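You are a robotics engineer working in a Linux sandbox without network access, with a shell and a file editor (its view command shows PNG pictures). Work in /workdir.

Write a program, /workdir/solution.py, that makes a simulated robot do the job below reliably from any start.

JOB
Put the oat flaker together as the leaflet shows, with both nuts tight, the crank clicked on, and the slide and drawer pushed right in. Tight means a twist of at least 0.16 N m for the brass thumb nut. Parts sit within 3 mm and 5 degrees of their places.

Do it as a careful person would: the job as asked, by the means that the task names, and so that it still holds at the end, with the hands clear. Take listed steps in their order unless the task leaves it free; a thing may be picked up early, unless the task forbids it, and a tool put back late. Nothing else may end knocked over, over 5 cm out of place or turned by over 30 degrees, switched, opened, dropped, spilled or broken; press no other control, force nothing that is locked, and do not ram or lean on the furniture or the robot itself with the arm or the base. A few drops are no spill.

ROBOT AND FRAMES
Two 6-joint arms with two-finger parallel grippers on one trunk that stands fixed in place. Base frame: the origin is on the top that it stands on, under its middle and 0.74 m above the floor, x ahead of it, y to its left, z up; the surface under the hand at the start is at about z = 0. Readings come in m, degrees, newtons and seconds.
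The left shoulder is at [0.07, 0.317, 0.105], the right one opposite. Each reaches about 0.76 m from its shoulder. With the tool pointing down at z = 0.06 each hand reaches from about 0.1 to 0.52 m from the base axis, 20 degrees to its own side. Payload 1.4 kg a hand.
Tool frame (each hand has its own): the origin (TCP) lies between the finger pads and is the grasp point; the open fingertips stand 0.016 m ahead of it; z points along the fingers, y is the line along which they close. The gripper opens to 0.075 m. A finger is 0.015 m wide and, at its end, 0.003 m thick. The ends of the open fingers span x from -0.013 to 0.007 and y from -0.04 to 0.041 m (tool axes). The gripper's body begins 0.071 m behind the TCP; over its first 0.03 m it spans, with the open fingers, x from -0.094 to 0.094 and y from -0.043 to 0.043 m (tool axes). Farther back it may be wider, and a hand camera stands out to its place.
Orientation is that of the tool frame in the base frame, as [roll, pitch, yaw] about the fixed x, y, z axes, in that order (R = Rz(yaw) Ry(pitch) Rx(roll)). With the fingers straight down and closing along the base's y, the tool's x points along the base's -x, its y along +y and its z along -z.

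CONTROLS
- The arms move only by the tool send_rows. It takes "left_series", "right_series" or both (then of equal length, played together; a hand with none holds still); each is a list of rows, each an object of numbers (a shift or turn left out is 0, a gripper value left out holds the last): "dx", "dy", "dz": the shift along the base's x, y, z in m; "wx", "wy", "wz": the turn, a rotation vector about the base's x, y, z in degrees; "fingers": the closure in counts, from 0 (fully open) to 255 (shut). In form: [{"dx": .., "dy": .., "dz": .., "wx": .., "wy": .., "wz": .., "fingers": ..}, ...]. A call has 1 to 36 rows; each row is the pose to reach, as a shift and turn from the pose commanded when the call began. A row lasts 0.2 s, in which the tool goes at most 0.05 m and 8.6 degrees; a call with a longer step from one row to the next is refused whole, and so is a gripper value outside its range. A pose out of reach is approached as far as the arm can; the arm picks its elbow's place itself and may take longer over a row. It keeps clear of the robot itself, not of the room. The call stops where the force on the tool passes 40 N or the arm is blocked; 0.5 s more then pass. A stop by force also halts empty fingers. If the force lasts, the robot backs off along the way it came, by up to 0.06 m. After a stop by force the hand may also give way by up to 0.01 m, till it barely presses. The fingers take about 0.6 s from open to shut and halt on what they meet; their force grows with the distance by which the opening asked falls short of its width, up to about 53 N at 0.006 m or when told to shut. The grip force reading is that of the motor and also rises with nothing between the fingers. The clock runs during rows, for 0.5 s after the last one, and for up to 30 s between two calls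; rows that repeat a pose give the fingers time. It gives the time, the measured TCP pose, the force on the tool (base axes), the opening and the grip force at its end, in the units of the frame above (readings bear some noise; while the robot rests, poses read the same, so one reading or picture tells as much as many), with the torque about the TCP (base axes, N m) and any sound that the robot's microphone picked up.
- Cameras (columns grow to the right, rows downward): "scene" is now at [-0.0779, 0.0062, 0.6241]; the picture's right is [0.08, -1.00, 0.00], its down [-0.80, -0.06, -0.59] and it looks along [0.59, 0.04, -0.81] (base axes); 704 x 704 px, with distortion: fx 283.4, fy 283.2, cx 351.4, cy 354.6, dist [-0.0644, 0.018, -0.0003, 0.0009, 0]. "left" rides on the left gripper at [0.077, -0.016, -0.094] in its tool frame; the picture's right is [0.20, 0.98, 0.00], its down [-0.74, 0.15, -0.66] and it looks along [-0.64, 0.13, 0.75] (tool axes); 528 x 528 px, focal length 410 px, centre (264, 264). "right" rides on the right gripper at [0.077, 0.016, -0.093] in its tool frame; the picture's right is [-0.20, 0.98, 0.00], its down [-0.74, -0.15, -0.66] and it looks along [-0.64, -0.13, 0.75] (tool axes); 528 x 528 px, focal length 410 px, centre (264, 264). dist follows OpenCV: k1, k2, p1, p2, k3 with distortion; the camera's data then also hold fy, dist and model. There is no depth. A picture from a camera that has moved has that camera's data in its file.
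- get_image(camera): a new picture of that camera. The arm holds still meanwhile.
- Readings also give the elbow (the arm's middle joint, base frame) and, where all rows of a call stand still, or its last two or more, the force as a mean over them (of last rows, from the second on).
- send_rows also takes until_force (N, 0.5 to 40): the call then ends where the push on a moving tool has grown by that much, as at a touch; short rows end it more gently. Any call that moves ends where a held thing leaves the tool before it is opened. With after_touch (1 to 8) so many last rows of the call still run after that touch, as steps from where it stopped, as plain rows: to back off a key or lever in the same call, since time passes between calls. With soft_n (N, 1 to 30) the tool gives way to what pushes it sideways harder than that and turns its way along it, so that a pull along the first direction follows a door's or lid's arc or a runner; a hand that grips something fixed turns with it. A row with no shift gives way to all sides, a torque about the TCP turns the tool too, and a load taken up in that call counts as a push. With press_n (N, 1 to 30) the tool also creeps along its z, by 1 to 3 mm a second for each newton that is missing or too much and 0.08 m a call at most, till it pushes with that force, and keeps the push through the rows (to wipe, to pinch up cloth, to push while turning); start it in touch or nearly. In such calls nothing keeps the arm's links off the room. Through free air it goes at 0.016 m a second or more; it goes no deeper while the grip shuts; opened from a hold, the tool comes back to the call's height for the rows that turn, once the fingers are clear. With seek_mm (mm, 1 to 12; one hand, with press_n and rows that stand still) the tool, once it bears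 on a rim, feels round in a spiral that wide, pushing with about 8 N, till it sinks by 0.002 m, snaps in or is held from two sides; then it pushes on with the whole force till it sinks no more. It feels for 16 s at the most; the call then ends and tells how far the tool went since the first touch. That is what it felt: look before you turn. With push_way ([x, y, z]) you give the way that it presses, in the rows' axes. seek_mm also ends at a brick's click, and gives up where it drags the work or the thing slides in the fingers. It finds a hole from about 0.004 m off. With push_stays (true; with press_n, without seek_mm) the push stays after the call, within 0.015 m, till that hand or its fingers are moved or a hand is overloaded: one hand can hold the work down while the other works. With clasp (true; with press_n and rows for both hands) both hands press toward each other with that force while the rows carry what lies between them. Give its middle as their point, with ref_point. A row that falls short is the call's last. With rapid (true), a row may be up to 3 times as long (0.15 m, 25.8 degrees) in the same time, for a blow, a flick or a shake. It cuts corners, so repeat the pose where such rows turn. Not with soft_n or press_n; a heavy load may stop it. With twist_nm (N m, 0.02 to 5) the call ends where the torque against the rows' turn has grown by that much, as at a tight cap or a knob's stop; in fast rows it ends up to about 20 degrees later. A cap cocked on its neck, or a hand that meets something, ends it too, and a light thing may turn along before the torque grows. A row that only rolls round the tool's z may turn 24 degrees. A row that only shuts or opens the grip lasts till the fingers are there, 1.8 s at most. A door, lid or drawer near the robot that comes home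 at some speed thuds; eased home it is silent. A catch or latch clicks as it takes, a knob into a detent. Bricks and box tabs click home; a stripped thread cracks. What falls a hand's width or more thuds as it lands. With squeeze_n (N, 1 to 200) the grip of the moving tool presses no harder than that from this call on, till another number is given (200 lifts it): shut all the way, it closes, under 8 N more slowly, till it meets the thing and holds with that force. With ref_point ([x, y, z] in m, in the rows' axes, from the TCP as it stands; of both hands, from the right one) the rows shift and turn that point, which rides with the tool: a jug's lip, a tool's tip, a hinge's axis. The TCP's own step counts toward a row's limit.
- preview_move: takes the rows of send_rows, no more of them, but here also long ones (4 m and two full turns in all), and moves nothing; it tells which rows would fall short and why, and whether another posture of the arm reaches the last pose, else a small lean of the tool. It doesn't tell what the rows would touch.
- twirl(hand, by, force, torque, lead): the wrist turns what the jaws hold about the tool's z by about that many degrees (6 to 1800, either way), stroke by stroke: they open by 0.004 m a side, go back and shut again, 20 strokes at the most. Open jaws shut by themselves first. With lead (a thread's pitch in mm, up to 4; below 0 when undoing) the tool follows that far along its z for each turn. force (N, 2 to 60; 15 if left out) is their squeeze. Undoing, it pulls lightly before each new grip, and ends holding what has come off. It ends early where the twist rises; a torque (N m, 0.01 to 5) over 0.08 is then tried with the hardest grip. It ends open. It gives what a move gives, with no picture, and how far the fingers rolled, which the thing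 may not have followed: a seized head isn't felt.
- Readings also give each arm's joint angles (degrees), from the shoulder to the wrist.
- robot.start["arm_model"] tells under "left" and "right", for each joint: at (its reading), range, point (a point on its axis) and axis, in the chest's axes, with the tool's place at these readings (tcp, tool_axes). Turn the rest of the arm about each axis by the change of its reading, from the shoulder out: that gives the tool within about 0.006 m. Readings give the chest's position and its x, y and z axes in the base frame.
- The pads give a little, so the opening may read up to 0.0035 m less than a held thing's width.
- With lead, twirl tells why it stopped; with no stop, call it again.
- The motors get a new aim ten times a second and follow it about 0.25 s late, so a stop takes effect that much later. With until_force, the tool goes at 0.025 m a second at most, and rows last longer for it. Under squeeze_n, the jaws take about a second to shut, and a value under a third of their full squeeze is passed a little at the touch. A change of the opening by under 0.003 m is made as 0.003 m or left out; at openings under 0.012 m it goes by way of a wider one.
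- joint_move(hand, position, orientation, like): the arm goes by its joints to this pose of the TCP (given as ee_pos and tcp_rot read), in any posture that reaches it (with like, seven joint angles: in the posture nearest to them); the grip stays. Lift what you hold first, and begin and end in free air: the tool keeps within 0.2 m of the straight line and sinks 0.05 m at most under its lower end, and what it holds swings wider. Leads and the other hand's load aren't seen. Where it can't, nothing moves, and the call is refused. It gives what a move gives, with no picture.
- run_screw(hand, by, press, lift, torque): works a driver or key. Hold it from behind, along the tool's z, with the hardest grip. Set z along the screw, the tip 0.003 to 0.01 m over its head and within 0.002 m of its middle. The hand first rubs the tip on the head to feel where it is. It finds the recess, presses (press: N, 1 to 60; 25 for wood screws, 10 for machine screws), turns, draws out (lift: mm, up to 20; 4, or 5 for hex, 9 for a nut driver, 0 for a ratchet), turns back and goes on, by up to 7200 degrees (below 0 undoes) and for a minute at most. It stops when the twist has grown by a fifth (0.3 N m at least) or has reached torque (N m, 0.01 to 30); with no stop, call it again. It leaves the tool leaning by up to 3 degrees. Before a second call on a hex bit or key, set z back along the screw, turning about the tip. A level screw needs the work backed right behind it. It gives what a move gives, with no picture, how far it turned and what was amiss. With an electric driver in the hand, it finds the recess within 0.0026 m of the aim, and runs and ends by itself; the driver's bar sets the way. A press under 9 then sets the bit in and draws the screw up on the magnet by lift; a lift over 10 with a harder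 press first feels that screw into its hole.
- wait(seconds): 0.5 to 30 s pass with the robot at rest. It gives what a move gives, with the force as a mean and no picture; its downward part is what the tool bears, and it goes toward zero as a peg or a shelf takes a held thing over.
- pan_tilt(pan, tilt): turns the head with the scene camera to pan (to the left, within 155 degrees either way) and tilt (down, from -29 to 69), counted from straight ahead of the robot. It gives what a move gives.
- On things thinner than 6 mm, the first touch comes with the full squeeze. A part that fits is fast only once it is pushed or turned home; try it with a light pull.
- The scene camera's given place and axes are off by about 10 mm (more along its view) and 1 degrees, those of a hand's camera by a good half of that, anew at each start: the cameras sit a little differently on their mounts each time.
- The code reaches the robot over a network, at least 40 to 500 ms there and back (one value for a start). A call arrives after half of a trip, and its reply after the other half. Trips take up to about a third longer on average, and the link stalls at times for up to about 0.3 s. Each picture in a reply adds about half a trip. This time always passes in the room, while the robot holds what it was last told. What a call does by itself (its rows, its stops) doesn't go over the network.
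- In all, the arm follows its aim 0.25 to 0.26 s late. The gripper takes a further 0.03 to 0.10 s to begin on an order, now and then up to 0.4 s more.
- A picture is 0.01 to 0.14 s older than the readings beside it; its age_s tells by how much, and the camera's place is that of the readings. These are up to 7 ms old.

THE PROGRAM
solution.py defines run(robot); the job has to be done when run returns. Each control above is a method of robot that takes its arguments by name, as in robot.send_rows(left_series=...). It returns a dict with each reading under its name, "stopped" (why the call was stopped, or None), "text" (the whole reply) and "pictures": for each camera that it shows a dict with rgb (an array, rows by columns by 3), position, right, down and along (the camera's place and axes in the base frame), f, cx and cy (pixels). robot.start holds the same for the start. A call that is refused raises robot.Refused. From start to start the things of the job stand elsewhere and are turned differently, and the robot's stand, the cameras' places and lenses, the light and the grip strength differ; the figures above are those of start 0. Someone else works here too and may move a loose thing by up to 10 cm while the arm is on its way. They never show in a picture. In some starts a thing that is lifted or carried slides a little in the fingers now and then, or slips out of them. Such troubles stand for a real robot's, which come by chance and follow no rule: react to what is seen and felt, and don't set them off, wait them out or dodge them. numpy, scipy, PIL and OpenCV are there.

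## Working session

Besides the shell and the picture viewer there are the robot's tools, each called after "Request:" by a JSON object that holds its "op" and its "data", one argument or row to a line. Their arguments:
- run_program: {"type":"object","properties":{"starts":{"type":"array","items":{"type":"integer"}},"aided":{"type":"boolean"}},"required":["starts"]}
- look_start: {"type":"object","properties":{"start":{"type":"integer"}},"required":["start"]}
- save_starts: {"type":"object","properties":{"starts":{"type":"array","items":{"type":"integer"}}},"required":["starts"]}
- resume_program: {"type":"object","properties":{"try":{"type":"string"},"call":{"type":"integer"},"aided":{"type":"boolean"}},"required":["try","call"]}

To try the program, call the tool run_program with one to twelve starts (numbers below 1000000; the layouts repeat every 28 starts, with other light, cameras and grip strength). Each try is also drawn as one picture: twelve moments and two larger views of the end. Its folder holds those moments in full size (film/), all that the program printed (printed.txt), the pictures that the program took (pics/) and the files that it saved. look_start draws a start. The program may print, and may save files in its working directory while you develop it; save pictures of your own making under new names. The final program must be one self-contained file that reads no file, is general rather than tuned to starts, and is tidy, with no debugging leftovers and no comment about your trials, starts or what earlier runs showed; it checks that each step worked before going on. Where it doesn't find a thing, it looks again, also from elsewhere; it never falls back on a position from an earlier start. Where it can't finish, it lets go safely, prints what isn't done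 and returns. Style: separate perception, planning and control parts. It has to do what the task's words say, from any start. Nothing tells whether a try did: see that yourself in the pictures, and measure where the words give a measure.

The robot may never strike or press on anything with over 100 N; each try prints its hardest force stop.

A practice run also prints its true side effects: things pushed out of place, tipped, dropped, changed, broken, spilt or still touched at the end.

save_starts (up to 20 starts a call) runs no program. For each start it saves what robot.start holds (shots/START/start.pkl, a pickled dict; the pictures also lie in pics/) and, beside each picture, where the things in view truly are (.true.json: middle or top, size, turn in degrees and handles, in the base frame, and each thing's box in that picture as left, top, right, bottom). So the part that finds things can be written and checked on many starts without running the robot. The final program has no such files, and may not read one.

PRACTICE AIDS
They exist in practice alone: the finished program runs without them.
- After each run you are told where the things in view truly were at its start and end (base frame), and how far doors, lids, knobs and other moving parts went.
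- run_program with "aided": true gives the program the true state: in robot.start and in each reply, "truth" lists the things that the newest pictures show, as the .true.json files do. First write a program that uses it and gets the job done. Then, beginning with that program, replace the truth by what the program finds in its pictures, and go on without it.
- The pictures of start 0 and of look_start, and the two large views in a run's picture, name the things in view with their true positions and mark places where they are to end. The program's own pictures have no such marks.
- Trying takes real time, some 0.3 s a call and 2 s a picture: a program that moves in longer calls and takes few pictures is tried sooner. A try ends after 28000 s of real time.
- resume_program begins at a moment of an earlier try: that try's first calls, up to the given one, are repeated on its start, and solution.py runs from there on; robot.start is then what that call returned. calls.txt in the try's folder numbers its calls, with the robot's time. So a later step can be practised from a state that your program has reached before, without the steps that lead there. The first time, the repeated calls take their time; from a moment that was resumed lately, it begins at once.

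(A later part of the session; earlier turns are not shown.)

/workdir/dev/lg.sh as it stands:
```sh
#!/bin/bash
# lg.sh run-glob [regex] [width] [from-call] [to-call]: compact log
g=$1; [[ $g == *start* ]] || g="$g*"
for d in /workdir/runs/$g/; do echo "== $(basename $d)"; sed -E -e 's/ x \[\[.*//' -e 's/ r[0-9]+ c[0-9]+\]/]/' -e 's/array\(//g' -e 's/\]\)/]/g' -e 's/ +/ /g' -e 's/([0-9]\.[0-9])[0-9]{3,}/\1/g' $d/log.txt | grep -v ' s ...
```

```bash
cd /workdir && N=60 dev/lg.sh 063_start113 . 190 800 850; N=50 dev/lg.sh 063_start118 . 190 868 905; cat src/g_perception.py
```

```text
== 063_start113
[807 1606s] fit sight drawer 0.74/704 frame 0.72/434
[810 1610s] fit sight drawer 0.74/718 frame 0.71/401
[810 1610s] hover [ 1.19 -1.53 2.19 -0.34 0.17 -0. ] [0. 0. 0.]
[810 1610s] has_room drawer 13.4 1.5
[811 1616s] entered 0 short 5.2 [-6.14 1.79 -0.87 0.21 1.06 -1.42] [-3.1 3. -2.7]
[812 1618s] sunk 1.5 short 22.0 [-23.28 4.24 6.83 0.91 4.13 -2.11] [-8.3 2. 0.6]
[813 1620s] sunk 3 short 19.3 [-20.41 3.58 3.36 0.65 1.86 -1.64] [-5.8 3.2 -0.4]
[814 1622s] sunk 3 short 17.3 [-18.36 3.75 3.98 0.73 1.87 -1.54] [-4.2 5.9 -0.7]
[815 1625s] sunk 4 short 14.0 [-15.22 4.16 3.49 0.92 1.8 -1.85] [-4.8 1.3 -1.1]
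[816 1628s] sunk 4 short 12.0 [-12.87 3.18 4.15 0.51 1.7 -1.28] [-5.9 3.8 -2.8]
[817 1631s] sunk 4 short 8.9 [-9.75 2.99 4.92 0.51 1.32 -1.25] [-4.4 1.1 0.1]
[822 1635s] fit inspect drawer 0.44/736 frame 0.59/447
[829 1652s] fit inspect drawer 0.33/369 frame 0.70/371
[835 1670s] fit inspect drawer 0.32/366 frame 0.68/354
[835 1670s] TROUBLE drawer the drawer is not in its place
== 063_start118
[874 1445s] fit sight drawer 0.80/649 frame 0.72/413
[877 1447s] fit sight drawer 0.78/700 frame 0.72/357
[877 1447s] hover [-0.79 0.82 0.48 -0.13 0.19 -0.27] [ 0. -0. 0.]
[877 1447s] has_room drawer 5.5 2.0
[878 1452s] entered 0 short 2.3 [-2.35 -1.68 -2.2 -0.67 0.37 -0.01] [ 0.2 2.4 -0.1]
[879 1454s] sunk 1.5 short 7.7 [-7. -1.98 3.47 -0.66 1.16 1.06] [-4.2 -4.2 -1.6]
[884 1457s] fit inspect drawer 0.37/734 frame 0.65/454
[890 1473s] fit inspect drawer 0.41/362 frame 0.75/378
[897 1488s] fit inspect drawer 0.37/376 frame 0.67/359
[897 1488s] TROUBLE drawer the drawer is not in its place
# =====================================================================================
# Perception: where the things and the hands are
# =====================================================================================

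HAND_SPREADS = np.array([0.002, 0.002, 0.002, 0.4, 0.4, 0.4])
ON_TABLE = np.array([0.01, 0.01, 0.0001, 0.05, 0.05, 10])
AS_GRASPED = np.array([0.0005, 0.0001, 0.0005, 0.12, 0.15, 0.12])
IN_HAND = np.array([0.004, 0.0005, 0.004, 0.7, 6, 0.7])
ANYHOW = np.array([0.004, 0.004, 0.004, 5, 5, 5])


def hiding_shapes(world, picture, thing):
    """The other things, in the camera's frame, that may stand in front of a thing."""
    back = inverse(picture.pose)
    target = apply(back, thing.middle)
    found = []
    for other in world.things:
        middle = apply(back, other.middle)
        along = np.clip(middle @ target / (target @ target), 0, 1)
        if other is not thing and not other.shape.clear and other.kind.name != "obstacle" \
                and norm(middle - along * target) < other.shape.radius + along * thing.shape.radius:
            found.append((other.shape, back @ other.pose, 0.0))
    return found


class Adjustment:
    """Fits things, and the hands that carry them and the cameras, to pictures taken at rest.

    free maps each thing that may be out of place to its spreads: in the base's axes, or in the tool's
    if it is held.  The anchors are taken as they are.  The search for the things begins at the given steps.
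    """

    def __init__(self, world, pictures, free, anchors=(), reaches=(16, 6, 4, 3, 2, 2), steps=0.0, hands=HAND_SPREADS):
        self.free, self.things = list(free), list(free) + list(anchors)
        carriers = [picture.arm for picture in pictures] + [thing.holder for thing in free]
        self.arms = [arm for arm in world.arms if arm in carriers]
        self.tools = {arm: displaced(arm.pose, -arm.correction) for arm in self.arms}
        self.before = {thing: (thing.grip if thing.holder else thing.place, thing.middle) for thing in free}
        pairs = [(picture, thing, hiding_shapes(world, picture, thing)) for thing in self.things for picture in pictures]

        def layout(x):
            self._unpack(x)
            eyes = {p: inverse(self.hands[p.arm] @ p.arm.camera if p.arm else p.pose) for p in pictures}
            return [(p, thing.shape, eyes[p] @ self.poses.get(thing, thing.place), others) for p, thing, others in pairs]

        start = np.concatenate([arm.correction for arm in self.arms] + [np.zeros(6 * len(free)) + steps])
        self.fit = Fit(layout, np.concatenate([hands] * len(self.arms) + list(free.values())), start, reaches)
        counts = np.reshape(self.fit.counts, (len(self.things), -1))
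        supports = np.reshape(self.fit.supports, counts.shape)
        self.count = dict(zip(self.things, counts.sum(1)))
        self.support = dict(zip(self.things, (supports * counts).sum(1) / np.maximum(counts.sum(1), 1e-6)))

    def _unpack(self, x):
        steps = x.reshape(-1, 6)
        self.corrections = dict(zip(self.arms, steps))
        self.hands = {arm: displaced(self.tools[arm], step) for arm, step in self.corrections.items()}
        self.poses, self.grips = {}, {}
        for thing, step in zip(self.free, steps[len(self.arms):]):
            T, middle = self.before[thing]
            if thing.holder:
                self.grips[thing] = displaced(np.eye(4), step) @ T
                self.poses[thing] = self.hands[thing.holder] @ self.grips[thing]
            else:
                self.poses[thing] = displaced(pose(middle), step) @ pose(-middle) @ T

    def merit(self, thing):
        """How many more of a thing's edge points were found than chance would give."""
        return (self.support[thing] - 0.25) * self.count[thing]

    def rank(self, thing):
        """A thing's support, marked down where little of it shows."""
        return self.support[thing] * self.count[thing] / (self.count[thing] + 40)

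    def moved(self, thing):
        return apply(self.poses[thing], thing.shape.middle) - self.before[thing][1]

    def accept(self):
        for arm, step in self.corrections.items():
            arm.correction = step.copy()
        for thing in self.free:
            if thing.holder:
                thing.grip = self.grips[thing]
            else:
                thing.place = self.poses[thing]
        return self


def align(world, picture, *anchors):
    """Fixes where a hand is from its picture of things whose places are known, the largest of them first."""
    arm, base = picture.arm, anchors[0]
    fits = [Adjustment(world, [picture], {}, anchors, (20, 8, 4, 3, 2, 2))]
    if fits[0].support[base] < 0.55:
        steps = np.random.default_rng(0).normal(0, [0.002] * 3 + [1] * 3, (40, 6))
        guesses = [inverse(displaced(arm.pose, step) @ arm.camera) @ base.pose for step in steps]
        for _, T in slide_search(picture, base.shape, guesses, 24, 6, hiding_shapes(world, picture, base), 3):
            arm.correction = difference(fits[0].tools[arm], base.pose @ inverse(arm.camera @ T))
            fits.append(Adjustment(world, [picture], {}, anchors, (8, 6, 4, 3, 2, 2)))
    best = max(fits, key=lambda fit: fit.merit(base))
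    best.accept()
    picture.pose = arm.pose @ arm.camera
    if best.support[base] < 0.6 or len(anchors) > 1: show(best, "align")  #D


def spun(thing, yaw, offset=(0, 0, 0)):
    """A thing's pose after a turn about the upright through its middle, and a shift."""
    return pose(thing.middle + offset) @ turn(Z, yaw) @ pose(-thing.middle) @ thing.place


def table_guesses(world, picture, thing, yaws, reach, keep=4):
    """Poses on the table, within the reach of where a thing is believed to lie, that suit the picture."""
    eye, back, height = picture.pose[:3, 3], inverse(picture.pose), thing.middle[2]
    distance = norm(thing.middle - eye)
    away = unit((thing.middle - eye) * [1, 1, 0])
    step = 4 * distance ** 2 / (picture.f * thing.shape.radius)
    steps = np.arange(-(reach // step), reach // step + 1) * step
    guesses = [back @ spun(thing, yaw, away * d) for yaw in yaws for d in steps]
    window = min(reach * picture.f / distance + 8, 150)
    found = []
    for _, T in slide_search(picture, thing.shape, guesses, window, 5, hiding_shapes(world, picture, thing), 4 * keep):
        T = picture.pose @ T
        ray = apply(T, thing.shape.middle) - eye
        spot = eye + ray * (height - eye[2]) / min(ray[2], -1e-3)
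        place = spun(thing, yaw_of(T @ inverse(thing.place)), spot - thing.middle)
        new = all(norm(difference(place, other) * [1, 1, 1, 0, 0, 0.0004]) > 0.003 for other in found)
        if new and not world.taken(spot, thing):
            found.append(place)
    return found[:keep]


def find_on_table(world, picture, thing, reach, most=180):
    """The best fit of a thing on the table, near where it is believed to lie and turned by so much at the most; or None."""
    believed, middle, guesses, trials = thing.place, thing.middle, [], []
    for thing.place in [thing.kind.at(middle, 0, lying) for lying in thing.kind.lying] if thing.tumbled else [believed]:
        guesses += table_guesses(world, picture, thing, thing.kind.yaws(thing.place, min(7.5, most), most), reach)
    for thing.place in guesses:
        trials.append(Adjustment(world, [picture], {thing: ON_TABLE}, reaches=(12, 9, 6, 4, 3, 2, 2)))
    thing.place = believed
    if thing.tumbled: log("trials", thing.kind.name, [(int(np.argmax([t.poses[thing][2, :3] @ T[2, :3] for T in thing.kind.lying])), round(t.support[thing], 2), round(t.count[thing]), round(float(((t.fit.x[:6] / HAND_SPREADS) ** 2).sum()))) for t in sorted(trials, key=lambda t: -t.merit(thing))[:6]])  #D
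    return max(trials, key=lambda trial: trial.merit(thing), default=None)


def find_again(world, picture, thing):
    """The best fit of a thing on the table whose pose is known to within some millimetres."""
    fits = [Adjustment(world, [picture], {thing: ON_TABLE / 4}, reaches=(24, 10, 5, 3, 2, 2)),
            find_on_table(world, picture, thing, 0.01, 5)]
    return max(filter(None, fits), key=lambda fit: fit.rank(thing) - 8 * norm(fit.moved(thing)))


def slips(picture, thing, spreads):
    """Steps by which a held thing may have drooped under its weight, or slid as its hand's picture suggests."""
    camera, middle = thing.holder.camera, apply(thing.grip, thing.shape.middle)
    droop = np.r_[0, 0, 0, 100 * np.cross(middle, -thing.holder.pose[2, :3])]
    steps = np.random.default_rng(0).normal(0, spreads, (250, 6))
    guesses = [inverse(camera) @ displaced(np.eye(4), step) @ thing.grip for step in steps]
    slid = [camera @ T @ inverse(thing.grip) for _, T in slide_search(picture, thing.shape, guesses, 14, 6, keep=3)]
    return [droop * part for part in (0.5, 1, 1.5) if norm(droop) > 2] + [difference(np.eye(4), T) for T in slid]


def find_in_hand(world, pictures, thing, anchors=()):
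    """Fits a held thing, which stays as it was grasped unless the pictures clearly show otherwise."""
    thing.grip = thing.grasped
    spreads = IN_HAND + 40 * abs(apply(thing.grip, thing.shape.middle)[1]) * np.r_[0, 0, 0, 1, 0, 1]
    unmoved = Adjustment(world, pictures, {thing: AS_GRASPED}, anchors)
    fits = [Adjustment(world, pictures, {thing: spreads}, anchors, (24, 12, 8, 6, 4, 3, 2, 2))]
    if max(unmoved.support[thing], fits[0].support[thing]) < 0.6:
        fits += [Adjustment(world, pictures, {thing: spreads}, anchors, (12, 8, 6, 4, 3, 2, 2), step)
                 for step in slips(pictures[0], thing, spreads)]
    moved = max(fits, key=lambda fit: fit.merit(thing))
    if moved.merit(thing) < unmoved.merit(thing) + 0.1 * unmoved.count[thing]:
        return unmoved.accept()
    thing.grasped = moved.grips[thing]
    return moved.accept()


def find_in_seat(world, pictures, thing, seat):
    """The best fit of a part that was let go somewhere on the way into its seat."""
    believed, trials = thing.place, []
    for thing.place in seat.guesses(believed):
        trials.append(Adjustment(world, pictures, {thing: ANYHOW / 4}, [seat.base], (10, 6, 4, 3, 2, 2)))
        if trials[-1].support[thing] > 0.72:
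            break
    thing.place = believed
    return max(trials, key=lambda trial: trial.merit(thing))


def slot_darkness(world, picture, hopper, end):
    """How much darker than the wall above and below it is where the slot would be at one end; None if hidden."""
    points = MM * np.array([((HOPPER_FRONT + 0.1) * end, y, np.mean(MOUTH) + dz)
                            for dz in np.arange(-9, 10) for y in range(-20, 21, 4)])
    T = inverse(picture.pose) @ hopper.pose
    seen = apply(T, points)
    pixels = picture.project(seen)
    shown = picture.inside(pixels) & (-end * T[:3, 0] @ unit(seen[0]) > 0.3)
    for shape, place, grow in picture.blockers + hiding_shapes(world, picture, hopper) + [(hopper.shape, T, 0.0)]:
        shown &= ~shape.hides(inverse(place)[:3, 3], apply(inverse(place), seen), grow)
    columns = shown.reshape(19, -1).all(0)
    if columns.sum() < 4:
        return None
    profile = np.median(picture.sample(pixels).mean(2).reshape(19, -1)[:, columns], axis=1)
    return 1 - profile[6:13].min() / min(profile[:3].mean(), profile[-3:].mean())


def find_anyhow(picture, shape, T, spreads, window, count=60):
    """The best fit of a shape that is about at T in the camera's frame: its support and its pose."""
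    random = np.random.default_rng(0)
    guesses = [nudged(T, random.normal(0, spreads) * (k > 0), shape.middle) for k in range(count)]
    best = (0.0, T)
    for _, guess in slide_search(picture, shape, guesses, window, 6, keep=4):
        fit = Fit(lambda x: [(picture, shape, nudged(guess, x, shape.middle), ())], spreads, reaches=(8, 6, 4, 3, 2, 2))
        best = max(best, (fit.supports[0], fit.items[0][2]), key=lambda pair: pair[0])
        if best[0] > 0.7:
            break
    return best


def camera_on_hand(arm, picture):
    """Where the camera sits on the hand, found from the outline of the fingers; and how well that fits."""
    picture.blockers = []
    outline, T = outline_shape(arm.opening / MM), inverse(arm.nominal_camera)
    spreads = np.array([0.004, 0.004, 0.008, 0.5, 0.5, 0.5])
    guesses = [pose(step) @ T for step in np.random.default_rng(0).normal(0, 1.3 * spreads[:3], (300, 3))]
    fits = [Fit(lambda x: [(picture, outline, displaced(np.eye(4), x) @ T, ())], spreads,
                np.r_[(guess @ inverse(T))[:3, 3], 0, 0, 0], (12, 8, 5, 3, 2))
            for _, guess in slide_search(picture, outline, guesses, 8, 6)]
    best = max(fits, key=lambda fit: fit.supports[0])
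    return best.supports[0], inverse(best.items[0][2])


class Calibration:
    """Finds the frame's place and the errors of both arms from sightings of the frame."""

    NOISE = np.array([0.0005] * 3 + [0.12] * 3)
    FRAME_SPREADS = np.array([0.03, 0.03, 3.0])

    def __init__(self, world):
        self.world, self.first_guess = world, world.frame.place
        self.sightings = {arm: [] for arm in world.arms}
        self._adopt(np.zeros(3 + 2 * len(Kinematics.ERROR_SPREADS)))

    def add(self, arm, frame_in_camera):
        self.sightings[arm].append((arm.joints, inverse(arm.camera @ frame_in_camera)))
        self._adopt(least_squares(self._misfit, self.x, loss="soft_l1", f_scale=2.0, max_nfev=8).x)

    def _adopt(self, x):
        self.x, (self.world.frame.place, models) = x, self._models(x)
        for arm, model in zip(self.world.arms, models):
            arm.kin = model

    def _models(self, x):
        dx, dy, yaw = x[:3] * self.FRAME_SPREADS
        errors = Kinematics.USUAL_ERRORS + x[3:].reshape(2, -1) * Kinematics.ERROR_SPREADS
        return (shift(dx, dy) @ self.first_guess @ turn(Z, yaw),
                [Kinematics(arm.nominal.description, e) for arm, e in zip(self.world.arms, errors)])

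    def _misfit(self, x):
        frame, models = self._models(x)
        rows = [x]
        for arm, model in zip(self.world.arms, models):
            if self.sightings[arm]:
                joints, tools = map(np.array, zip(*self.sightings[arm]))
                expected, seen = model.chain(joints)[0], frame @ tools
                turned = Rotation.from_matrix(seen[:, :3, :3] @ expected[:, :3, :3].transpose(0, 2, 1))
                miss = np.c_[seen[:, :3, 3] - expected[:, :3, 3], turned.as_rotvec(degrees=True)]
                rows.append((miss / self.NOISE).ravel())
        return np.concatenate(rows)


class Cameras:
    """Takes the pictures, and tells each one where it was taken from and which hands are in the way."""

    def __init__(self, robot, world):
        self.robot, self.world = robot, world
        self.head_error = np.eye(4)

    def of_head(self, pan=0):
        self.robot.pan_tilt(pan=pan, tilt=54)
        picture = Picture(self.robot.get_image(camera="scene")["pictures"]["scene"])
        picture.pose = picture.pose @ self.head_error
        return self._with_hands(picture)

    def align_head(self, picture):
        """Learns from the frame how the head's camera sits."""
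        frame, spreads = self.world.frame, np.array([0.002, 0.002, 0.004, 0.25, 0.25, 0.25])
        believed = inverse(picture.pose) @ frame.place
        support, seen = find_anyhow(picture, FRAME, believed, 2 * spreads, 25, 10)
        if support < 0.5:
            return
        fit = Fit(lambda x: [(picture, FRAME, displaced(np.eye(4), x) @ believed, ())], spreads,
                  difference(np.eye(4), seen @ inverse(believed)))
        self.head_error = inverse(displaced(np.eye(4), fit.x))

    def of_hand(self, arm):
        picture = Picture(self.robot.get_image(camera=arm.side)["pictures"][arm.side])
        arm.read_pose = picture.pose @ inverse(arm.nominal_camera)
        picture.arm, picture.pose = arm, arm.pose @ arm.camera
        return self._with_hands(picture)

    def _with_hands(self, picture):
        picture.blockers = [(hand_shape(int(round(arm.opening / MM))), inverse(picture.pose) @ arm.pose,
                             0.001 if arm is picture.arm else 0.002) for arm in self.world.arms]
        return picture
```

```bash
cd /workdir && cat src/j_skills.py src/l_fastening.py src/h_seats.py; ls runs/063_start118 | grep -E '^o08(6|7|8|9)'
```

```text
# =====================================================================================
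# Control: travelling and looking
# =====================================================================================


ASIDE, BEHIND = (85, -5, 85, 60, 90, 0), (135, 20, 60, 80, 90, 0)


class Motion:
    """Takes the arms through free air."""

    def __init__(self, robot):
        self.robot = robot
        self.left, self.right = self.arms = Arm(robot, "left"), Arm(robot, "right")
        self.world = World(self.arms)
        self.margin, self.watcher, self.random = 0.04, None, np.random.default_rng(0)

    @staticmethod
    def must(stopped):
        if stopped:
            raise Trouble("an arm was stopped: " + stopped)

    def carried_spheres(self, arm, opening=None):
        spheres, load = arm.spheres(opening), self.world.load(arm)
        spheres = spheres[(spheres[:, 3] > 0.0055) | (spheres[:, 2] > 0.012) | (np.abs(spheres[:, 2]) < 0.003)]
        if load is None:
            return spheres
        return np.vstack([spheres, np.c_[apply(load.grip, load.shape.spheres[:, :3]), load.shape.spheres[:, 3]]])

    def path(self, arm, joints, opening, caution):
        """Rows of joints that lead to the given ones with the fingers so far apart, or None."""
        space, spheres = Space(self.world, arm, caution=caution), self.carried_spheres(arm, opening)
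        for margin in self.margin * np.array([1, 0.5, 0.25]):
            rows = PathPlanner(space, spheres, arm.aim, joints, margin, self.random).path()
            if rows is not None:
                return paced(arm.kin, rows, space.gaps(rows, spheres)[1].min(1))
        return None

    def travel_joints(self, arm, goals, opening=None):
        """Goes to the first of some rows of joints, provided that the arm can go on through the others.

        The fingers go to the opening before or after that, as there is room.
        """
        space, ends = Space(self.world, arm), np.array([arm.aim, goals[0]])
        early, late = (space.room(ends, arm.spheres(each)) for each in (opening, None))
        underway = opening if min(early[0] - 0.004, early[1], 0.012) >= min(*late, 0.012) else None
        for caution in (0, 0.012, 0.025):
            rows = self.path(arm, goals[0], underway, caution)
            if rows is None:
                log("no path", arm.side, caution)  #D
                break
            if arm.allows(np.vstack([rows, goals]), [underway] * len(rows) + [opening] * len(goals)):
                arm.trail = np.vstack([arm.aim, rows])
                arm.spread(underway)
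                self.must(arm.play(rows))
                arm.spread(opening)
                return arm.anchor()
        arm.refused += [(T, np.inf) for T in arm.kin.chain(goals)[0]]
        raise Barred("the %s arm has no way there" % arm.side)

    def travel(self, arm, T, opening=None, beyond=()):
        """Takes a hand to a pose; the other arm makes room, unless one of the two is to watch the other."""
        if self.watcher is None:
            self.park(self.world.other(arm))
        if norm(difference(arm.goal, T) * [1, 1, 1, 0.003, 0.003, 0.003]) > 0.12:
            arm.correction = np.zeros(6)
        self.travel_joints(arm, arm.joints_for([T, *beyond]), opening)

    def park(self, arm, postures=(ASIDE, BEHIND)):
        """Folds an arm away into the first of the postures, unless it is in one of them."""
        postures = [np.array(posture, float) * [1 if arm is self.left else -1, 1, 1, 1, 1, 1] for posture in postures]
        if all(np.abs(arm.aim - joints).max() > 3 for joints in postures):
            arm.correction = np.zeros(6)
            try:
                self.travel_joints(arm, postures[:1])
            except Barred:
                self.retrace(arm)
                self.travel_joints(arm, postures[:1])

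    def retrace(self, arm):
        """Takes an arm that is hemmed in back the way that it came, as far as that is still free."""
        trail = arm.trail[np.argmin(np.linalg.norm(arm.trail - arm.aim, axis=1))::-1]
        rows = np.vstack([np.linspace(arm.aim, trail[0], 4), trail[1:]])
        gaps = Space(self.world, arm).gaps(rows, self.carried_spheres(arm))[1].min(1)
        free = np.argmin(np.r_[gaps > min(0.0, gaps[0] - 0.003), False])
        log("retrace", arm.side, len(rows), free, gaps * 1e3)  #D
        self.must(arm.play(rows[:free]))

    def rise(self):
        """Draws both hands up and back from where they begin, before anything is known of the table."""
        for arm in self.arms:
            arm.play(np.linspace(arm.aim, np.r_[arm.aim[0], ASIDE[1:]], 12)[1:], Arm.FULL_OPENING)
            self.park(arm, [BEHIND])

    def nearer_arms(self, point):
        return sorted(self.arms, key=lambda arm: norm(arm.kin.mount[:3, 3] - point))


class Looking(Motion):
    """Brings the cameras to bear on things."""

    def __init__(self, robot):
        super().__init__(robot)
        self.cameras = Cameras(robot, self.world)

    def look(self, arm, target, distance, elevation, azimuth=None, skip=()):
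        """A picture of the target by a hand's camera, or None if that hand has no view of it."""
        opening = None if self.world.load(arm) else Arm.FULL_OPENING
        views = (viewpoints(self.world, arm, target, distance * farther, elevation, azimuth, self.margin, skip)
                 for farther in (1.0, 1.5))
        for T in next(filter(None, views), []):
            try:
                self.travel(arm, T, opening)
            except Trouble:
                continue
            return self.cameras.of_hand(arm)
        return None

    def overview(self, pan=0):
        for arm in self.arms:
            self.park(arm, [BEHIND])
        return self.cameras.of_head(pan)

    def take_stock(self, pan):
        """Finds out anew what stands where; gives the picture that shows the most of it."""
        picture = self.overview(pan)
        self.world.forget()
        Stocktaking(self.world, picture).find_all()
        for side in BOTH:
            if any(map(self.world.missing, SET_OUT)):
                Stocktaking(self.world, self.overview(pan + 25 * side)).find_all()
        self.world.things.append(obstacle(shift(self.world.table[1, 0]), (40, 100), (-900, 900), (0, 900)))
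        return picture

    def survey(self):
        """Finds the frame, learns from it how the arms and the cameras differ from their readings, and takes stock."""
        self.rise()
        for pan in (0, 12, -12):
            self.world.frame = None
            picture = self.take_stock(pan)
            self.world.frame = next(iter(self.world.named("frame")), None)
            if self.world.frame and self.calibrate():
                self.cameras.align_head(picture)
                return self.take_stock(pan)
        raise Trouble("the frame cannot be made out")

    def calibrate(self):
        """Looks at the frame from several sides with each hand, to learn where the hands truly are; tells if it could."""
        calibration, frame = Calibration(self.world), self.world.frame
        for arm, side in zip(self.arms, BOTH):
            self.margin, mounted = 0.045, 0.0
            for distance, elevation, azimuth in ((0.26, 35, 45), (0.2, 25, 80), (0.2, 55, 120), (0.2, 15, 15),
                                                 (0.3, 55, 70), (0.17, 25, 45), (0.2, 50, 0)):
                picture = self.look(arm, apply(frame.place, [0, 0, 0.09]), distance, elevation, -side * azimuth, [frame])
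                if picture is None:
                    continue
                if mounted < 0.85:
                    mounted, arm.camera = max((mounted, arm.camera), camera_on_hand(arm, picture), key=lambda p: p[0])
                    picture = self.cameras.of_hand(arm)
                spreads = np.array([0.008] * 3 + [2.5] * 3)
                support, T = find_anyhow(picture, FRAME, inverse(picture.pose) @ frame.place, spreads, 90)
                if support > 0.55:
                    calibration.add(arm, T)
                    self.margin = 0.035
            if len(calibration.sightings[arm]) < 3:
                return False
        self.margin = 0.02
        return True

    def locate(self, thing, reach=0.03, most=180):
        """Looks at a loose thing from nearby, and fixes its pose and those of its neighbours."""
        for arm in self.nearer_arms(thing.middle):
            picture = self.look(arm, thing.middle, 0.14 + 1.5 * thing.shape.radius, 50, skip=[thing])
            found = picture and find_on_table(self.world, picture, thing, reach + 0.015 * thing.tumbled, most)
            if found: show(found, "locate " + thing.kind.name)  #D
            if found and found.support[thing] > (0.42 if thing.kind.name in STANDS else 0.5) and found.count[thing] > 60:
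                found.accept()
                thing.tumbled = False
                self.refresh_near(picture, thing)
                if thing.kind.name != "hopper" or thing.askew or self.find_slot(thing, picture):
                    return
        self.world.lose(thing)
        raise Trouble("the %s is not where it lay" % thing.kind.name)

    def find_slot(self, hopper, picture):
        """Settles at which end the hopper has its slot; but for that it looks the same both ways round."""
        views = [(arm, end) for arm in self.nearer_arms(hopper.middle) for end in BOTH]
        views.sort(key=lambda view: view[1] * hopper.place[:3, 0] @ unit(hopper.middle - view[0].kin.mount[:3, 3]))
        while True:
            for end in BOTH * (picture is not None):
                darkness = slot_darkness(self.world, picture, hopper, end)
                log("slot", end, darkness)  #D
                if darkness is not None and not 0.1 < darkness < 0.25:
                    if (darkness > 0.1) == (end > 0):
                        hopper.place = hopper.place @ turn(Z, 180)
                    return True
            if not views:
                return False
            arm, end = views.pop(0)
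            slot = apply(hopper.place, [0.048 * end, 0, 0.022])
            picture = self.look(arm, slot, 0.2, 30, yaw_of(hopper.place) + 90 * (1 + end))
            if picture is not None:
                find_again(self.world, picture, hopper).accept()

    def refresh_near(self, picture, thing):
        for other in self.world.things:
            if self.world.is_loose(other) and 0 < norm(other.middle - thing.middle) < other.shape.radius + 0.15:
                found = Adjustment(self.world, [picture], {other: ON_TABLE}, reaches=(24, 10, 5, 3, 2, 2))
                if found.support[other] > 0.55 and found.count[other] > 40 and norm(found.moved(other)) < 0.025:
                    other.place = found.poses[other]

    def search(self, kind, last_seen=None):
        """Looks for a missing thing: where it was last seen, from the head, and behind what stands tall."""
        count = len(self.world.named(kind.name))

        def found_in(picture):
            if picture is not None:
                least = 0.9 if kind.shape.radius < 0.04 else 0.8
                Stocktaking(self.world, picture).find([kind], kind.name not in STANDS, least)
            return len(self.world.named(kind.name)) > count

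        def found_near(spot):
            return any(found_in(self.look(arm, spot * [1, 1, 0] + 0.02 * Z, 0.28, 65)) for arm in self.nearer_arms(spot))

        picture = self.overview()
        if found_in(picture) or last_seen is not None and found_near(last_seen):
            return True
        tall = [thing for thing in self.world.things if thing.kind.name in KINDS and 0.04 < thing.top < 0.26]
        tops = [thing.middle * [1, 1, 0] + Z * thing.top for thing in sorted(tall, key=lambda each: -each.top)]
        return any(found_near(picture.on_table(picture.project(apply(inverse(picture.pose), top)))) for top in tops)

    def sight(self, thing, *anchors):
        """Fixes where a held thing is in the hand, and where the hand is against the anchors."""
        pictures = [self.cameras.of_hand(arm) for arm in (thing.holder, self.watcher) if arm]
        seen = find_in_hand(self.world, pictures, thing, anchors)
        show(seen, "sight")  #D
        return seen.support[thing]

    def look_at_seat(self, arm, seat, point, farther=1.0):
        """A picture of a point at a seat, from the side of the flaker that the arm is on; or None."""
        distance, elevation, azimuth = seat.view or (0.17, 35, 55)
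        azimuth = yaw_of(self.world.frame.place) + (azimuth if arm is self.right else -azimuth)
        near = [thing for thing in self.world.things if thing.distance(point[None])[0] < 0.025]
        picture = self.look(arm, point, farther * distance, elevation, azimuth, near)
        if picture is not None:
            align(self.world, picture, seat.base)
        return picture

    def watch(self, thing, seat):
        """Has the free hand look on as a held part goes into its seat, from where it is not in the way."""
        arm, self.watcher = thing.holder, self.world.other(thing.holder)
        tools = [place @ inverse(thing.grip) for place in (*map(seat.at, seat.entry), seat.place)]
        rows = arm.joints_for(tools + [seat.backed_off(tools[-1])])
        for farther in (1.0, 1.3, 1.6):
            if self.look_at_seat(self.watcher, seat, seat.mouth - 0.005 * seat.inward, farther) and arm.allows(rows):
                return
        self.watcher = None
        self.park(self.world.other(arm))

    def inspect(self, thing, seat, arms=(), out=0.0):
        """Tells whether a part sits well, as seen by these arms from where they are or else from the side."""
        def views():
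            if arms:
                yield [self.cameras.of_hand(arm) for arm in arms]
            self.watcher = None
            for arm in self.nearer_arms(thing.middle):
                yield list(filter(None, [self.look_at_seat(arm, seat, thing.middle)]))

        seen = False
        for pictures in filter(None, views()):
            found = find_in_seat(self.world, pictures, thing, seat)
            show(found, "inspect")  #D
            if found.support[thing] > 0.5 and found.count[thing] > 25 and found.support[seat.base] > 0.3:
                seen = found.accept()
                log("error", thing.kind.name, difference(seat.home, thing.place) * U)  #D
                if seat.holds(thing, out):
                    return True
        if not seen:
            self.world.lose(thing)
            raise Trouble("the %s is not in its place" % thing.kind.name)
        return False

    def steady(self, arm, *anchors):
        """Fixes where an empty hand is against the anchors."""
        align(self.world, self.cameras.of_hand(arm), *anchors)
# =====================================================================================
# Control: screwing and pushing home
# =====================================================================================


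class Fastening(Handling):
    """What makes a part fast once it has been put in."""

    TIGHT = 0.36
< truncated lines 295-310 >
...fore it could harm the thread."""
        arm, tools = turning_strokes(self.world, nut)
        if tools is None or len(tools) < 5:
            raise Trouble("no hand can turn the nut")
        log("strokes", arm.side, len(tools), tools[0][2, 2])  #D
        advance = THREAD_PITCH * MM * abs(wrap(yaw_of(tools[-1]) - yaw_of(tools[0]))) / 360
        self.travel(arm, lifted(nut.place @ tools[len(tools) // 2], 0.02), 0.034)
        self.steady(arm, self.world.frame)
        poses = list(nut.place @ tools)
        back = poses[len(poses) // 2:0:-1]
        strokes = (seat.out(nut.place) + 0.0015) / advance
        for stroke in range(int(1.1 * strokes) + 8):
            rows = [lifted(T, 0.004) for T in back] + [lifted(poses[0], 0.001), poses[0], poses[0]]
            self.must(arm.through(rows, opening=0.033, squeeze_n=200))
            self.must(arm.through(poses[:2], opening=0, squeeze_n=34))
            log("stroke", "%.2f" % arm.twist, arm.opening * 1e3, difference(poses[1], arm.pose) * U)  #D
            if not 0.02 < arm.opening < 0.026:
                raise Trouble("the fingers missed the nut")
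            if arm.twist < 0.11 and stroke < 1.1 * strokes:
                self.must(arm.through(poses[2:]))
                nut.place = lifted(nut.place, -min(advance, seat.out(nut.place)))
                poses = list(nut.place @ tools)
                back = poses[:0:-1]
            elif self.tighten(arm, poses[1:]):
                early, nut.place = seat.out(nut.place) > 0.0025, seat.home
                log("tight", early)  #D
                self.withdraw(arm, seat)
                if early and not self.inspect(nut, seat):
                    raise Trouble("the nut binds before it is down")
                return
            else:
                back = poses[min(5, len(poses) - 1):0:-1]
        self.withdraw(arm, seat)
        raise Trouble("the nut does not get tight")

    def tighten(self, arm, poses):
        """Turns on in small steps with a hard grip; tells whether the nut took the full twist."""
        arm.fingers(0, squeeze_n=200)
        for T in [T for a, b in zip(poses[:4], poses[1:]) for T in between(a, b, 1, 2.1)]:
            self.must(arm.through([T]))
            log("tighten", "%.2f" % arm.twist, arm.torque[2])  #D
            if arm.twist > self.TIGHT:
                self.must(arm.through([arm.pose]))
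                return True
        return False

    def click_on(self, crank, seat):
        """Pushes a held crank along its axle, harder and harder, till it snaps on."""
        arm, places = crank.holder, [seat.out_by(-0.001)] * 6
        arm.fingers(0, squeeze_n=200)
        try:
            for force in range(4, 56, 4):
                self.lead(crank, places, seat, np.linspace(force - 4, force, 7)[1:])
                log("push", force, difference(seat.home, crank.pose) * U, crank.holder.force)  #D
                if arm.snapped or seat.out(crank.pose) > 0.005 or norm(arm.force) > 33:
                    break
            self.lead(crank, places, seat, np.linspace(force, 0, 7)[1:])
        except Trouble:
            if not arm.snapped:
                raise

    def push(self, thing, seat, point, stroke, forces, most=60):
        """Pushes a point of a thing with shut fingertips: by the stroke, then with each force; tells if it snapped."""
        for arm, tool in pushing_poses(self.world, thing, point, stroke, -0.02 * unit(stroke), most):
            try:
                self.travel(arm, pose(-0.02 * unit(stroke)) @ tool, 0.0, [tool, pose(stroke) @ tool])
            except Trouble:
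                continue
            self.steady(arm, seat.base, thing)
            arm.snapped = False
            arm.settle(tool)
            for force in forces:
                poses = between(arm.goal, pose(stroke) @ tool, 0.004) + [pose(stroke) @ tool] * 2
                stopped = arm.through(poses, forces=force * unit(stroke), point=PUSH_POINT)
                log("pushed", force, stopped, difference(pose(stroke) @ tool, arm.pose) * U, arm.force)  #D
                if arm.snapped or stopped or norm(arm.force) > force + 18:
                    break
            arm.through([arm.goal] * 2, forces=np.outer([force / 2 * (not stopped), 0], unit(stroke)), point=PUSH_POINT)
            arm.line(pose(stroke - 0.025 * unit(stroke)) @ tool)
            return arm.snapped
        raise Trouble("no hand can push the %s" % thing.kind.name)

    def press_on(self, crank, seat):
        """Pushes the hub of a crank that hangs on its axle till it snaps, or is seen to be right on."""
        hub = apply(crank.place, [0, -0.0197, 0])
        snapped = self.push(crank, seat, hub, 0.002 * seat.inward, (8, 14, 20, 26, 32, 36), 35)
        if not self.inspect(crank, seat) or not snapped and seat.out(crank.place) > 0.001:
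            raise Trouble("the crank does not click on")

    def push_home(self, thing, seat, handle):
        """Pushes a part that runs in a guide right in, by a point of it given in millimetres."""
        for forces, doubt in (((3, 7), 0.0016), ((7, 12), 0.002), ((7, 12), seat.slack)):
            stroke = seat.inward * (seat.out(thing.place) + 0.0015)
            self.push(thing, seat, apply(thing.place, np.array(handle) * MM), stroke, forces)
            thing.place = seat.home
            if self.inspect(thing, seat) and seat.out(thing.place) < doubt:
                return
        raise Trouble("the %s does not go right in" % thing.kind.name)
# =====================================================================================
# Planning: the places of the parts in the flaker, and the ways into them
# =====================================================================================

AXLE_HEIGHT, CLAMP_TOP, GUARD_TOP = SLOT_FLOOR + 9.6, CHEEK_TOP + 17, GROOVE_FLOOR + 60
THREAD_LENGTH, THREAD_PITCH = 6.5, 1.0


class Seat(Stop):
    """The place of a part, given in millimetres in the axes of the base that takes it, and the way into it.

    The part goes in by the depth along inward.  The entry lists shifts, and turns about its leading edge,
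    from the pose in which that edge is at the mouth: the first, which is reached from the standoff, hovers
    over it, and the last is well in.  A part that stays behind that by more than the lag has caught on the
    rim.  The hand lets go where the part is still out by so much.  The view gives the distance, elevation
    and azimuth from which a seat is best seen; if there is one, the free hand looks on from there.  A part
    that is seen to be within the slack of its place sits in it.
    """

    def __init__(self, base, origin, alike, inward, depth, edge, entry, out=0, way=(0, 0, 30), gap=3, push=0.0, view=None,
                 slack=2.4, standoff=None, lag=None):
        self.base, self.axes, self.edge = base, base.place[:3, :3], apply(base.place, np.add(origin, edge) * MM)
        self.inward, self.depth, self.entry = self.axes @ inward, depth * MM, np.array(entry, float)
        self.home, self.push, self.view = base.place @ pose(np.array(origin) * MM) @ alike, push, view
        self.play, self.slack, self.mouth = max(1.4 * out, 2 * push) * MM, slack * MM, self.edge - self.depth * self.inward
        self.lag = lag * MM if lag else 0.4 * (self.depth - self.out(self.at(self.entry[-1])))
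        standoff = self.axes @ (-12 * inward if standoff is None else standoff) * MM
        route = [pose(standoff) @ self.at(self.entry[0]), self.at(self.entry[2]), self.at(self.entry[-1])]
        super().__init__(self.out_by(out * MM), self.axes @ way * MM, gap * MM, route, self.mouth)

    def out_by(self, length):
        return pose(-length * self.inward) @ self.home

    def at(self, row):
        moved = self.mouth + self.axes @ row[:3] * MM
        return pose(moved) @ turn(self.axes @ row[3:], 1.0) @ pose(-self.edge) @ self.home

    def out(self, place):
        """How far the leading edge of a part in this pose still has to go."""
        return (self.edge - apply(place @ inverse(self.home), self.edge)) @ self.inward

    def distance(self, thing):
        return norm(thing.middle - apply(self.home, thing.shape.middle))

    def resting(self, _place):
        """The pose at home that is nearest to the given one."""
        return self.home

    def guesses(self, believed):
        """Poses in which a part may have come to rest that was let go in the given one."""
        outs = sorted(np.arange(0, self.depth + 0.002, 0.004), key=lambda out: abs(out - self.out(believed)))
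        return [believed] + [self.out_by(out) for out in outs[:8]]

    def holds(self, thing, out=0.0):
        """Whether a part sits as it should, if need be short of home by up to the given length."""
        place = pose(-np.clip(self.out(thing.place), 0, out) * self.inward) @ self.resting(thing.place)
        off = norm(thing.middle - apply(place, thing.shape.middle))
        return off < self.slack + 0.05 * out and norm(difference(place, thing.place)[3:]) < 4 + 40 * out


class Axle(Seat):
    """The crank's seat, in which it is free to swing."""

    def admits(self, tools):
        """Only a hand that is behind the hub can push hard enough."""
        return (tools[:, :3, 2] @ self.inward > 0.7) & (np.linalg.norm(tools[:, :3, 3] - self.edge, axis=1) < 0.04)

    def swung(self, angle):
        return pose(self.edge) @ pose(rotation=self.axes) @ turn(Y, angle)

    def swing(self, place):
        return np.degrees(np.arctan2(*(self.axes.T @ place[:3, 2])[[0, 2]]))

    def resting(self, place):
        return self.swung(self.swing(place))

    def guesses(self, believed):
        return [self.swung(angle) for angle in sorted(range(-48, 49, 6), key=abs)] + [believed]


def slot_entry(inward, side, tilt, offset, weave):
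    """Dips one edge into a slot, sweeps it to the wall on that side, weaves along it and sets the part straight."""
    rows = [(-offset, -4, 0, 1), (-offset, 0, 0, 1), (-offset, 2.6, 0, 1), (-offset / 2, 2.8, 0, 1), (0.5, 3, 0, 1),
            (3.5, 3.2, 0, 1), (4, 3.4, 0.6, 1), (4, 3.6, 1, 1), (4, 3.8, 0, 1), (4, 4, -1, 0.9), (4, 5, 0, 0.7),
            (4, 6.5, 0.4, 0.5), (3, 8.5, -0.3, 0.3), (2, 10.5, 0, 0.15)]
    across = np.cross(side, inward)
    return [np.r_[side * sweep + inward * into + across * weave * off, across * tilt * part]
            for sweep, into, off, part in rows]


def corner_entry(inward, sides, tilts, offsets, deep, scales):
    """Dips one corner in, sweeps it into the corner of the hole, and takes out the second tilt, then the first.

    The third tilt, about the way in, keeps the far corner off the wall till it has dipped in as well.
    """
    rows = np.array([(0, 0, -4, 1, 1, 1), (0, 0, 0, 1, 1, 1), (0, 0, 2.5, 1, 1, 1), (0, 0, 3, 1, 1, 1),
                     (3, 3, 3.3, 1, 1, 1), (4, 4, 3.6, 1, 0.65, 0.85), (4, 4, 3.8, 1, 0.3, 0.7), (4, 3, 4, 1, -0.1, 0.5),
                     (4, 2, 4.5, 0.8, -0.2, 0), (4, 0, 5.5, 0.6, 0, 0), (3, -1, 7, 0.4, 0, 0), (2, 1, 9, 0.2, 0, 0),
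                     (1, 0, 12, 0.05, 0, 0), (0, 0, 15, 0, 0, 0)])
    shifts = np.minimum(rows[:, :3] * scales, [np.inf, np.inf, deep])
    shifts[:3, :2] -= offsets
    axes = np.vstack([np.cross(sides, inward), np.cross(sides[1], sides[0])])
    return np.c_[shifts @ np.vstack([sides, inward]), rows[:, 3:] * tilts @ axes]


def peg_entry(inward, side, tilt, deep):
    """Hooks the low rim of a hole over a peg, draws it against the peg from that side and sets the part straight."""
    rows = [(1.5, -4, 1), (1.5, -1, 1), (1.5, 1, 1), (1, 2.2, 1), (-1.5, 2.6, 1), (-4, 3, 1), (-5, 3.5, 0.8),
            (-4, 4.5, 0.5), (-2, 0.7 * deep, 0.25), (0, deep, 0)]
    return [np.r_[side * sweep + inward * into, np.cross(side, inward) * tilt * part] for sweep, into, part in rows]


def straight_entry(inward, deep):
    return [np.r_[inward * into, 0, 0, 0] for into in (-4, 0, deep / 3, 2 * deep / 3, deep)]


def bush_seats(frame, end, side):
    return [Seat(frame, (end * SLOT_X, side * STUD_Y, SLOT_FLOOR), alike, -Z, CHEEK_TOP - SLOT_FLOOR, 8 * end * X,
                 slot_entry(-Z, end * X, 18, 4.5, 5)) for alike in HALF_TURNS]


def roller_seats(frame, end, name):
    return [Seat(frame, (end * SLOT_X, 0, AXLE_HEIGHT), alike, -Z, CHEEK_TOP - AXLE_HEIGHT + 14, (0, 34, -15),
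                 slot_entry(-Z, Y, 5, 2.5, 0) + straight_entry(-Z, 24)[-2:], gap=2, slack=5.5)
            for alike in KINDS[name].alike]


def guard_seats(frame, end):
    return [Seat(frame, (end * GROOVE_X, 0, GROOVE_FLOOR), alike, -Z, CHEEK_TOP - GROOVE_FLOOR, (-1.9, 43.5 * side, 0),
                 corner_entry(-Z, (-X, side * Y), (24, 6, 2.2), (3.3, 1.8), 15, (1, 1, 1.35)), gap=2, slack=4)
            for alike in HALF_TURNS for side in BOTH]


def block_seats(block):
    """The places of the guards in the block that they come in."""
    return [Seat(block, T[:3, 3] / MM, alike, -Z, 12.7, (-1.9 * side, 0, 0), slot_entry(-Z, -side * X, 20, 1.9, 0), gap=2)
            for _, T in STANDS["full guard block"][1:] for alike in HALF_TURNS for side in BOTH]


def clamp_seats(frame, side):
    return [Seat(frame, (0, side * STUD_Y, CHEEK_TOP), alike, -Z, STUD_TOP - CHEEK_TOP, (0, 0, 0), peg_entry(-Z, -X, 12, 9))
            for alike in HALF_TURNS]


def nut_seats(frame, side):
    return [Seat(frame, (0, side * STUD_Y, CLAMP_TOP), alike, -Z, STUD_TOP - CLAMP_TOP, (0, 0, 0), straight_entry(-Z, 7),
                 out=THREAD_LENGTH, gap=4) for alike in KINDS["nut"].alike]


def crank_seats(frame):
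    return [Axle(frame, (-SLOT_X, -80, AXLE_HEIGHT), np.eye(4), Y, 12, (0, 0, 0), peg_entry(Y, Z, 10, 9), way=(0, -22, 12),
                 gap=4, push=2.0, slack=4.5)]


def hopper_seats(frame):
    return [Seat(frame, (0, 0, GUARD_TOP), np.eye(4), -Z, 31, (0, 0, -6), straight_entry(-Z, 33), way=(0, 0, 22), gap=5,
                 view=(0.2, 15, 45), lag=6.5)]


def slide_seats(hopper):
    return [Seat(hopper, (-HOPPER_FRONT, 0, MOUTH[0] + 0.4), np.eye(4), X, 78.2, (78.2, 25.5 * side, 0),
                 corner_entry(X, (-Z, side * Y), (12, 6, 0), (1.5, 1.8), 7, (0.8, 0.6, 1)), out=40, way=(-15, 0, 20),
                 view=(0.17, 20, 50)) for side in BOTH]


def drawer_seats(frame):
    return [Seat(frame, (-CHEEK_END, 0, BASE_TOP + 0.7), np.eye(4), X, 90.2, (90.2, 38.2 * side, 0),
                 np.array(slot_entry(X, side * Y, 8, 4, 0)) * [2, 1, 1, 1, 1, 1] + [0, 0, 3, 0, 0, 0], out=48,
                 way=(0, 0, 23), gap=5, view=(0.2, 25, 45), standoff=(-4, 0, 12)) for side in BOTH]


def lid_seats(hopper):
    return [Seat(hopper, (0, 0, HOPPER_TOP), alike, -Z, 6, (-53.2, 53.2 * side, -6),
                 corner_entry(-Z, (-X, side * Y), (4, 3, 0), (2, 2), 8, (0.5, 0.5, 1)), way=(-15, 0, 15),
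                 view=(0.22, 5, 45))
            for alike in KINDS["lid"].alike for side in BOTH]
o0861_before_grasp.jpg
o0865_sight.jpg
o0874_sight.jpg
o0874_sight_b.jpg
o0877_sight.jpg
o0877_sight_b.jpg
o0884_inspect.jpg
o0884_inspect_b.jpg
o0890_inspect.jpg
o0897_inspect.jpg
```

```bash
cd /workdir && cat dev/ov.py | head -20; python3 dev/ov.py 063_start118 3 520 o0877 o0884 o0890 o0897; grep -E '^\[(87[4-9]|88[0-9]|89[0-7]) ' runs/063_start118/log.txt | cut -c1-400
```

```text
"""ov.py run cols size pattern... : sheet of overlays"""
import sys,glob,cv2,numpy as np,os
run=sys.argv[1]; D=sorted(glob.glob('/workdir/runs/*/'))[-1] if run=='-' else sorted(glob.glob(f'/workdir/runs/{run}/') or glob.glob(f'/workdir/runs/{run}*/'))[0]
cols,size=int(sys.argv[2]),int(sys.argv[3]); ims=[]
for p in sys.argv[4:]:
    p,*box=p.split(':')
    for f in sorted(glob.glob(D+p+'*jpg')+glob.glob(D+p+'*.png')):
        im=cv2.imread(f)
        if f.endswith(('left.png','right.png')): im=im[::-1,::-1]
        if box: x,y,w=[int(float(v)*im.shape[0]) for v in box[0].split(',')]; im=im[y:y+w,x:x+w]
        im=cv2.resize(im,(size,size),interpolation=cv2.INTER_AREA if size<im.shape[0] else cv2.INTER_CUBIC); cv2.putText(im,os.path.basename(f)[:-4],(4,16),0,.5,(0,255,255),1); ims.append(im)
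ims=ims[:24]
while len(ims)%cols: ims.append(np.zeros_like(ims[0]))
cv2.imwrite('/workdir/view/a.png',np.vstack([np.hstack(ims[i:i+cols]) for i in range(0,len(ims),cols)]))
[874 1445s r1665 c128]   fit sight drawer 0.80/649 frame 0.72/413 x [[0.7, 0.4, -0.5, 0.2, -0.0, 0.0], [-0.5, -0.4, -1.6, 0.3, -0.2, 0.3], [0.1, 0.1, 0.2, 0.1, 0.1, -0.0]]
[877 1447s r1669 c128]   fit sight drawer 0.78/700 frame 0.72/357 x [[0.6, 0.6, -1.2, -0.2, -0.2, 0.1], [-0.6, 0.4, -1.8, 0.1, -0.3, 0.1], [0.1, 0.2, 0.2, 0.2, 0.1, -0.0]]
[877 1447s r1669 c128] hover [-0.79  0.82  0.48 -0.13  0.19 -0.27] [ 0. -0.  0.]
[877 1447s r1669 c128] has_room drawer 5.5 2.0
[878 1452s r1674 c128] entered 0 short 2.3 [-2.35 -1.68 -2.2  -0.67  0.37 -0.01] [ 0.2  2.4 -0.1]
[879 1454s r1676 c128] sunk 1.5 short 7.7 [-7.   -1.98  3.47 -0.66  1.16  1.06] [-4.2 -4.2 -1.6]
[884 1457s r1682 c130]   fit inspect drawer 0.37/734 frame 0.65/454 x [[1.4, 0.2, -1.6, -0.4, -0.4, 0.1], [-1.0, 1.3, -0.9, 0.0, 0.2, 0.2], [2.3, -1.0, 2.2, -0.1, -1.1, 0.2]]
[890 1473s r1699 c135]   fit inspect drawer 0.41/362 frame 0.75/378 x [[0.1, -0.0, 0.6, -0.3, -0.3, 0.0], [0.5, 0.1, 4.7, -0.5, -2.0, -0.2]]
[897 1488s r1712 c137]   fit inspect drawer 0.37/376 frame 0.67/359 x [[-0.1, 0.4, -0.2, -0.1, 0.2, -0.1], [-0.4, 0.3, 1.9, 0.1, -1.3, 0.4]]
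[897 1488s r1712 c137] TROUBLE drawer the drawer is not in its place
```

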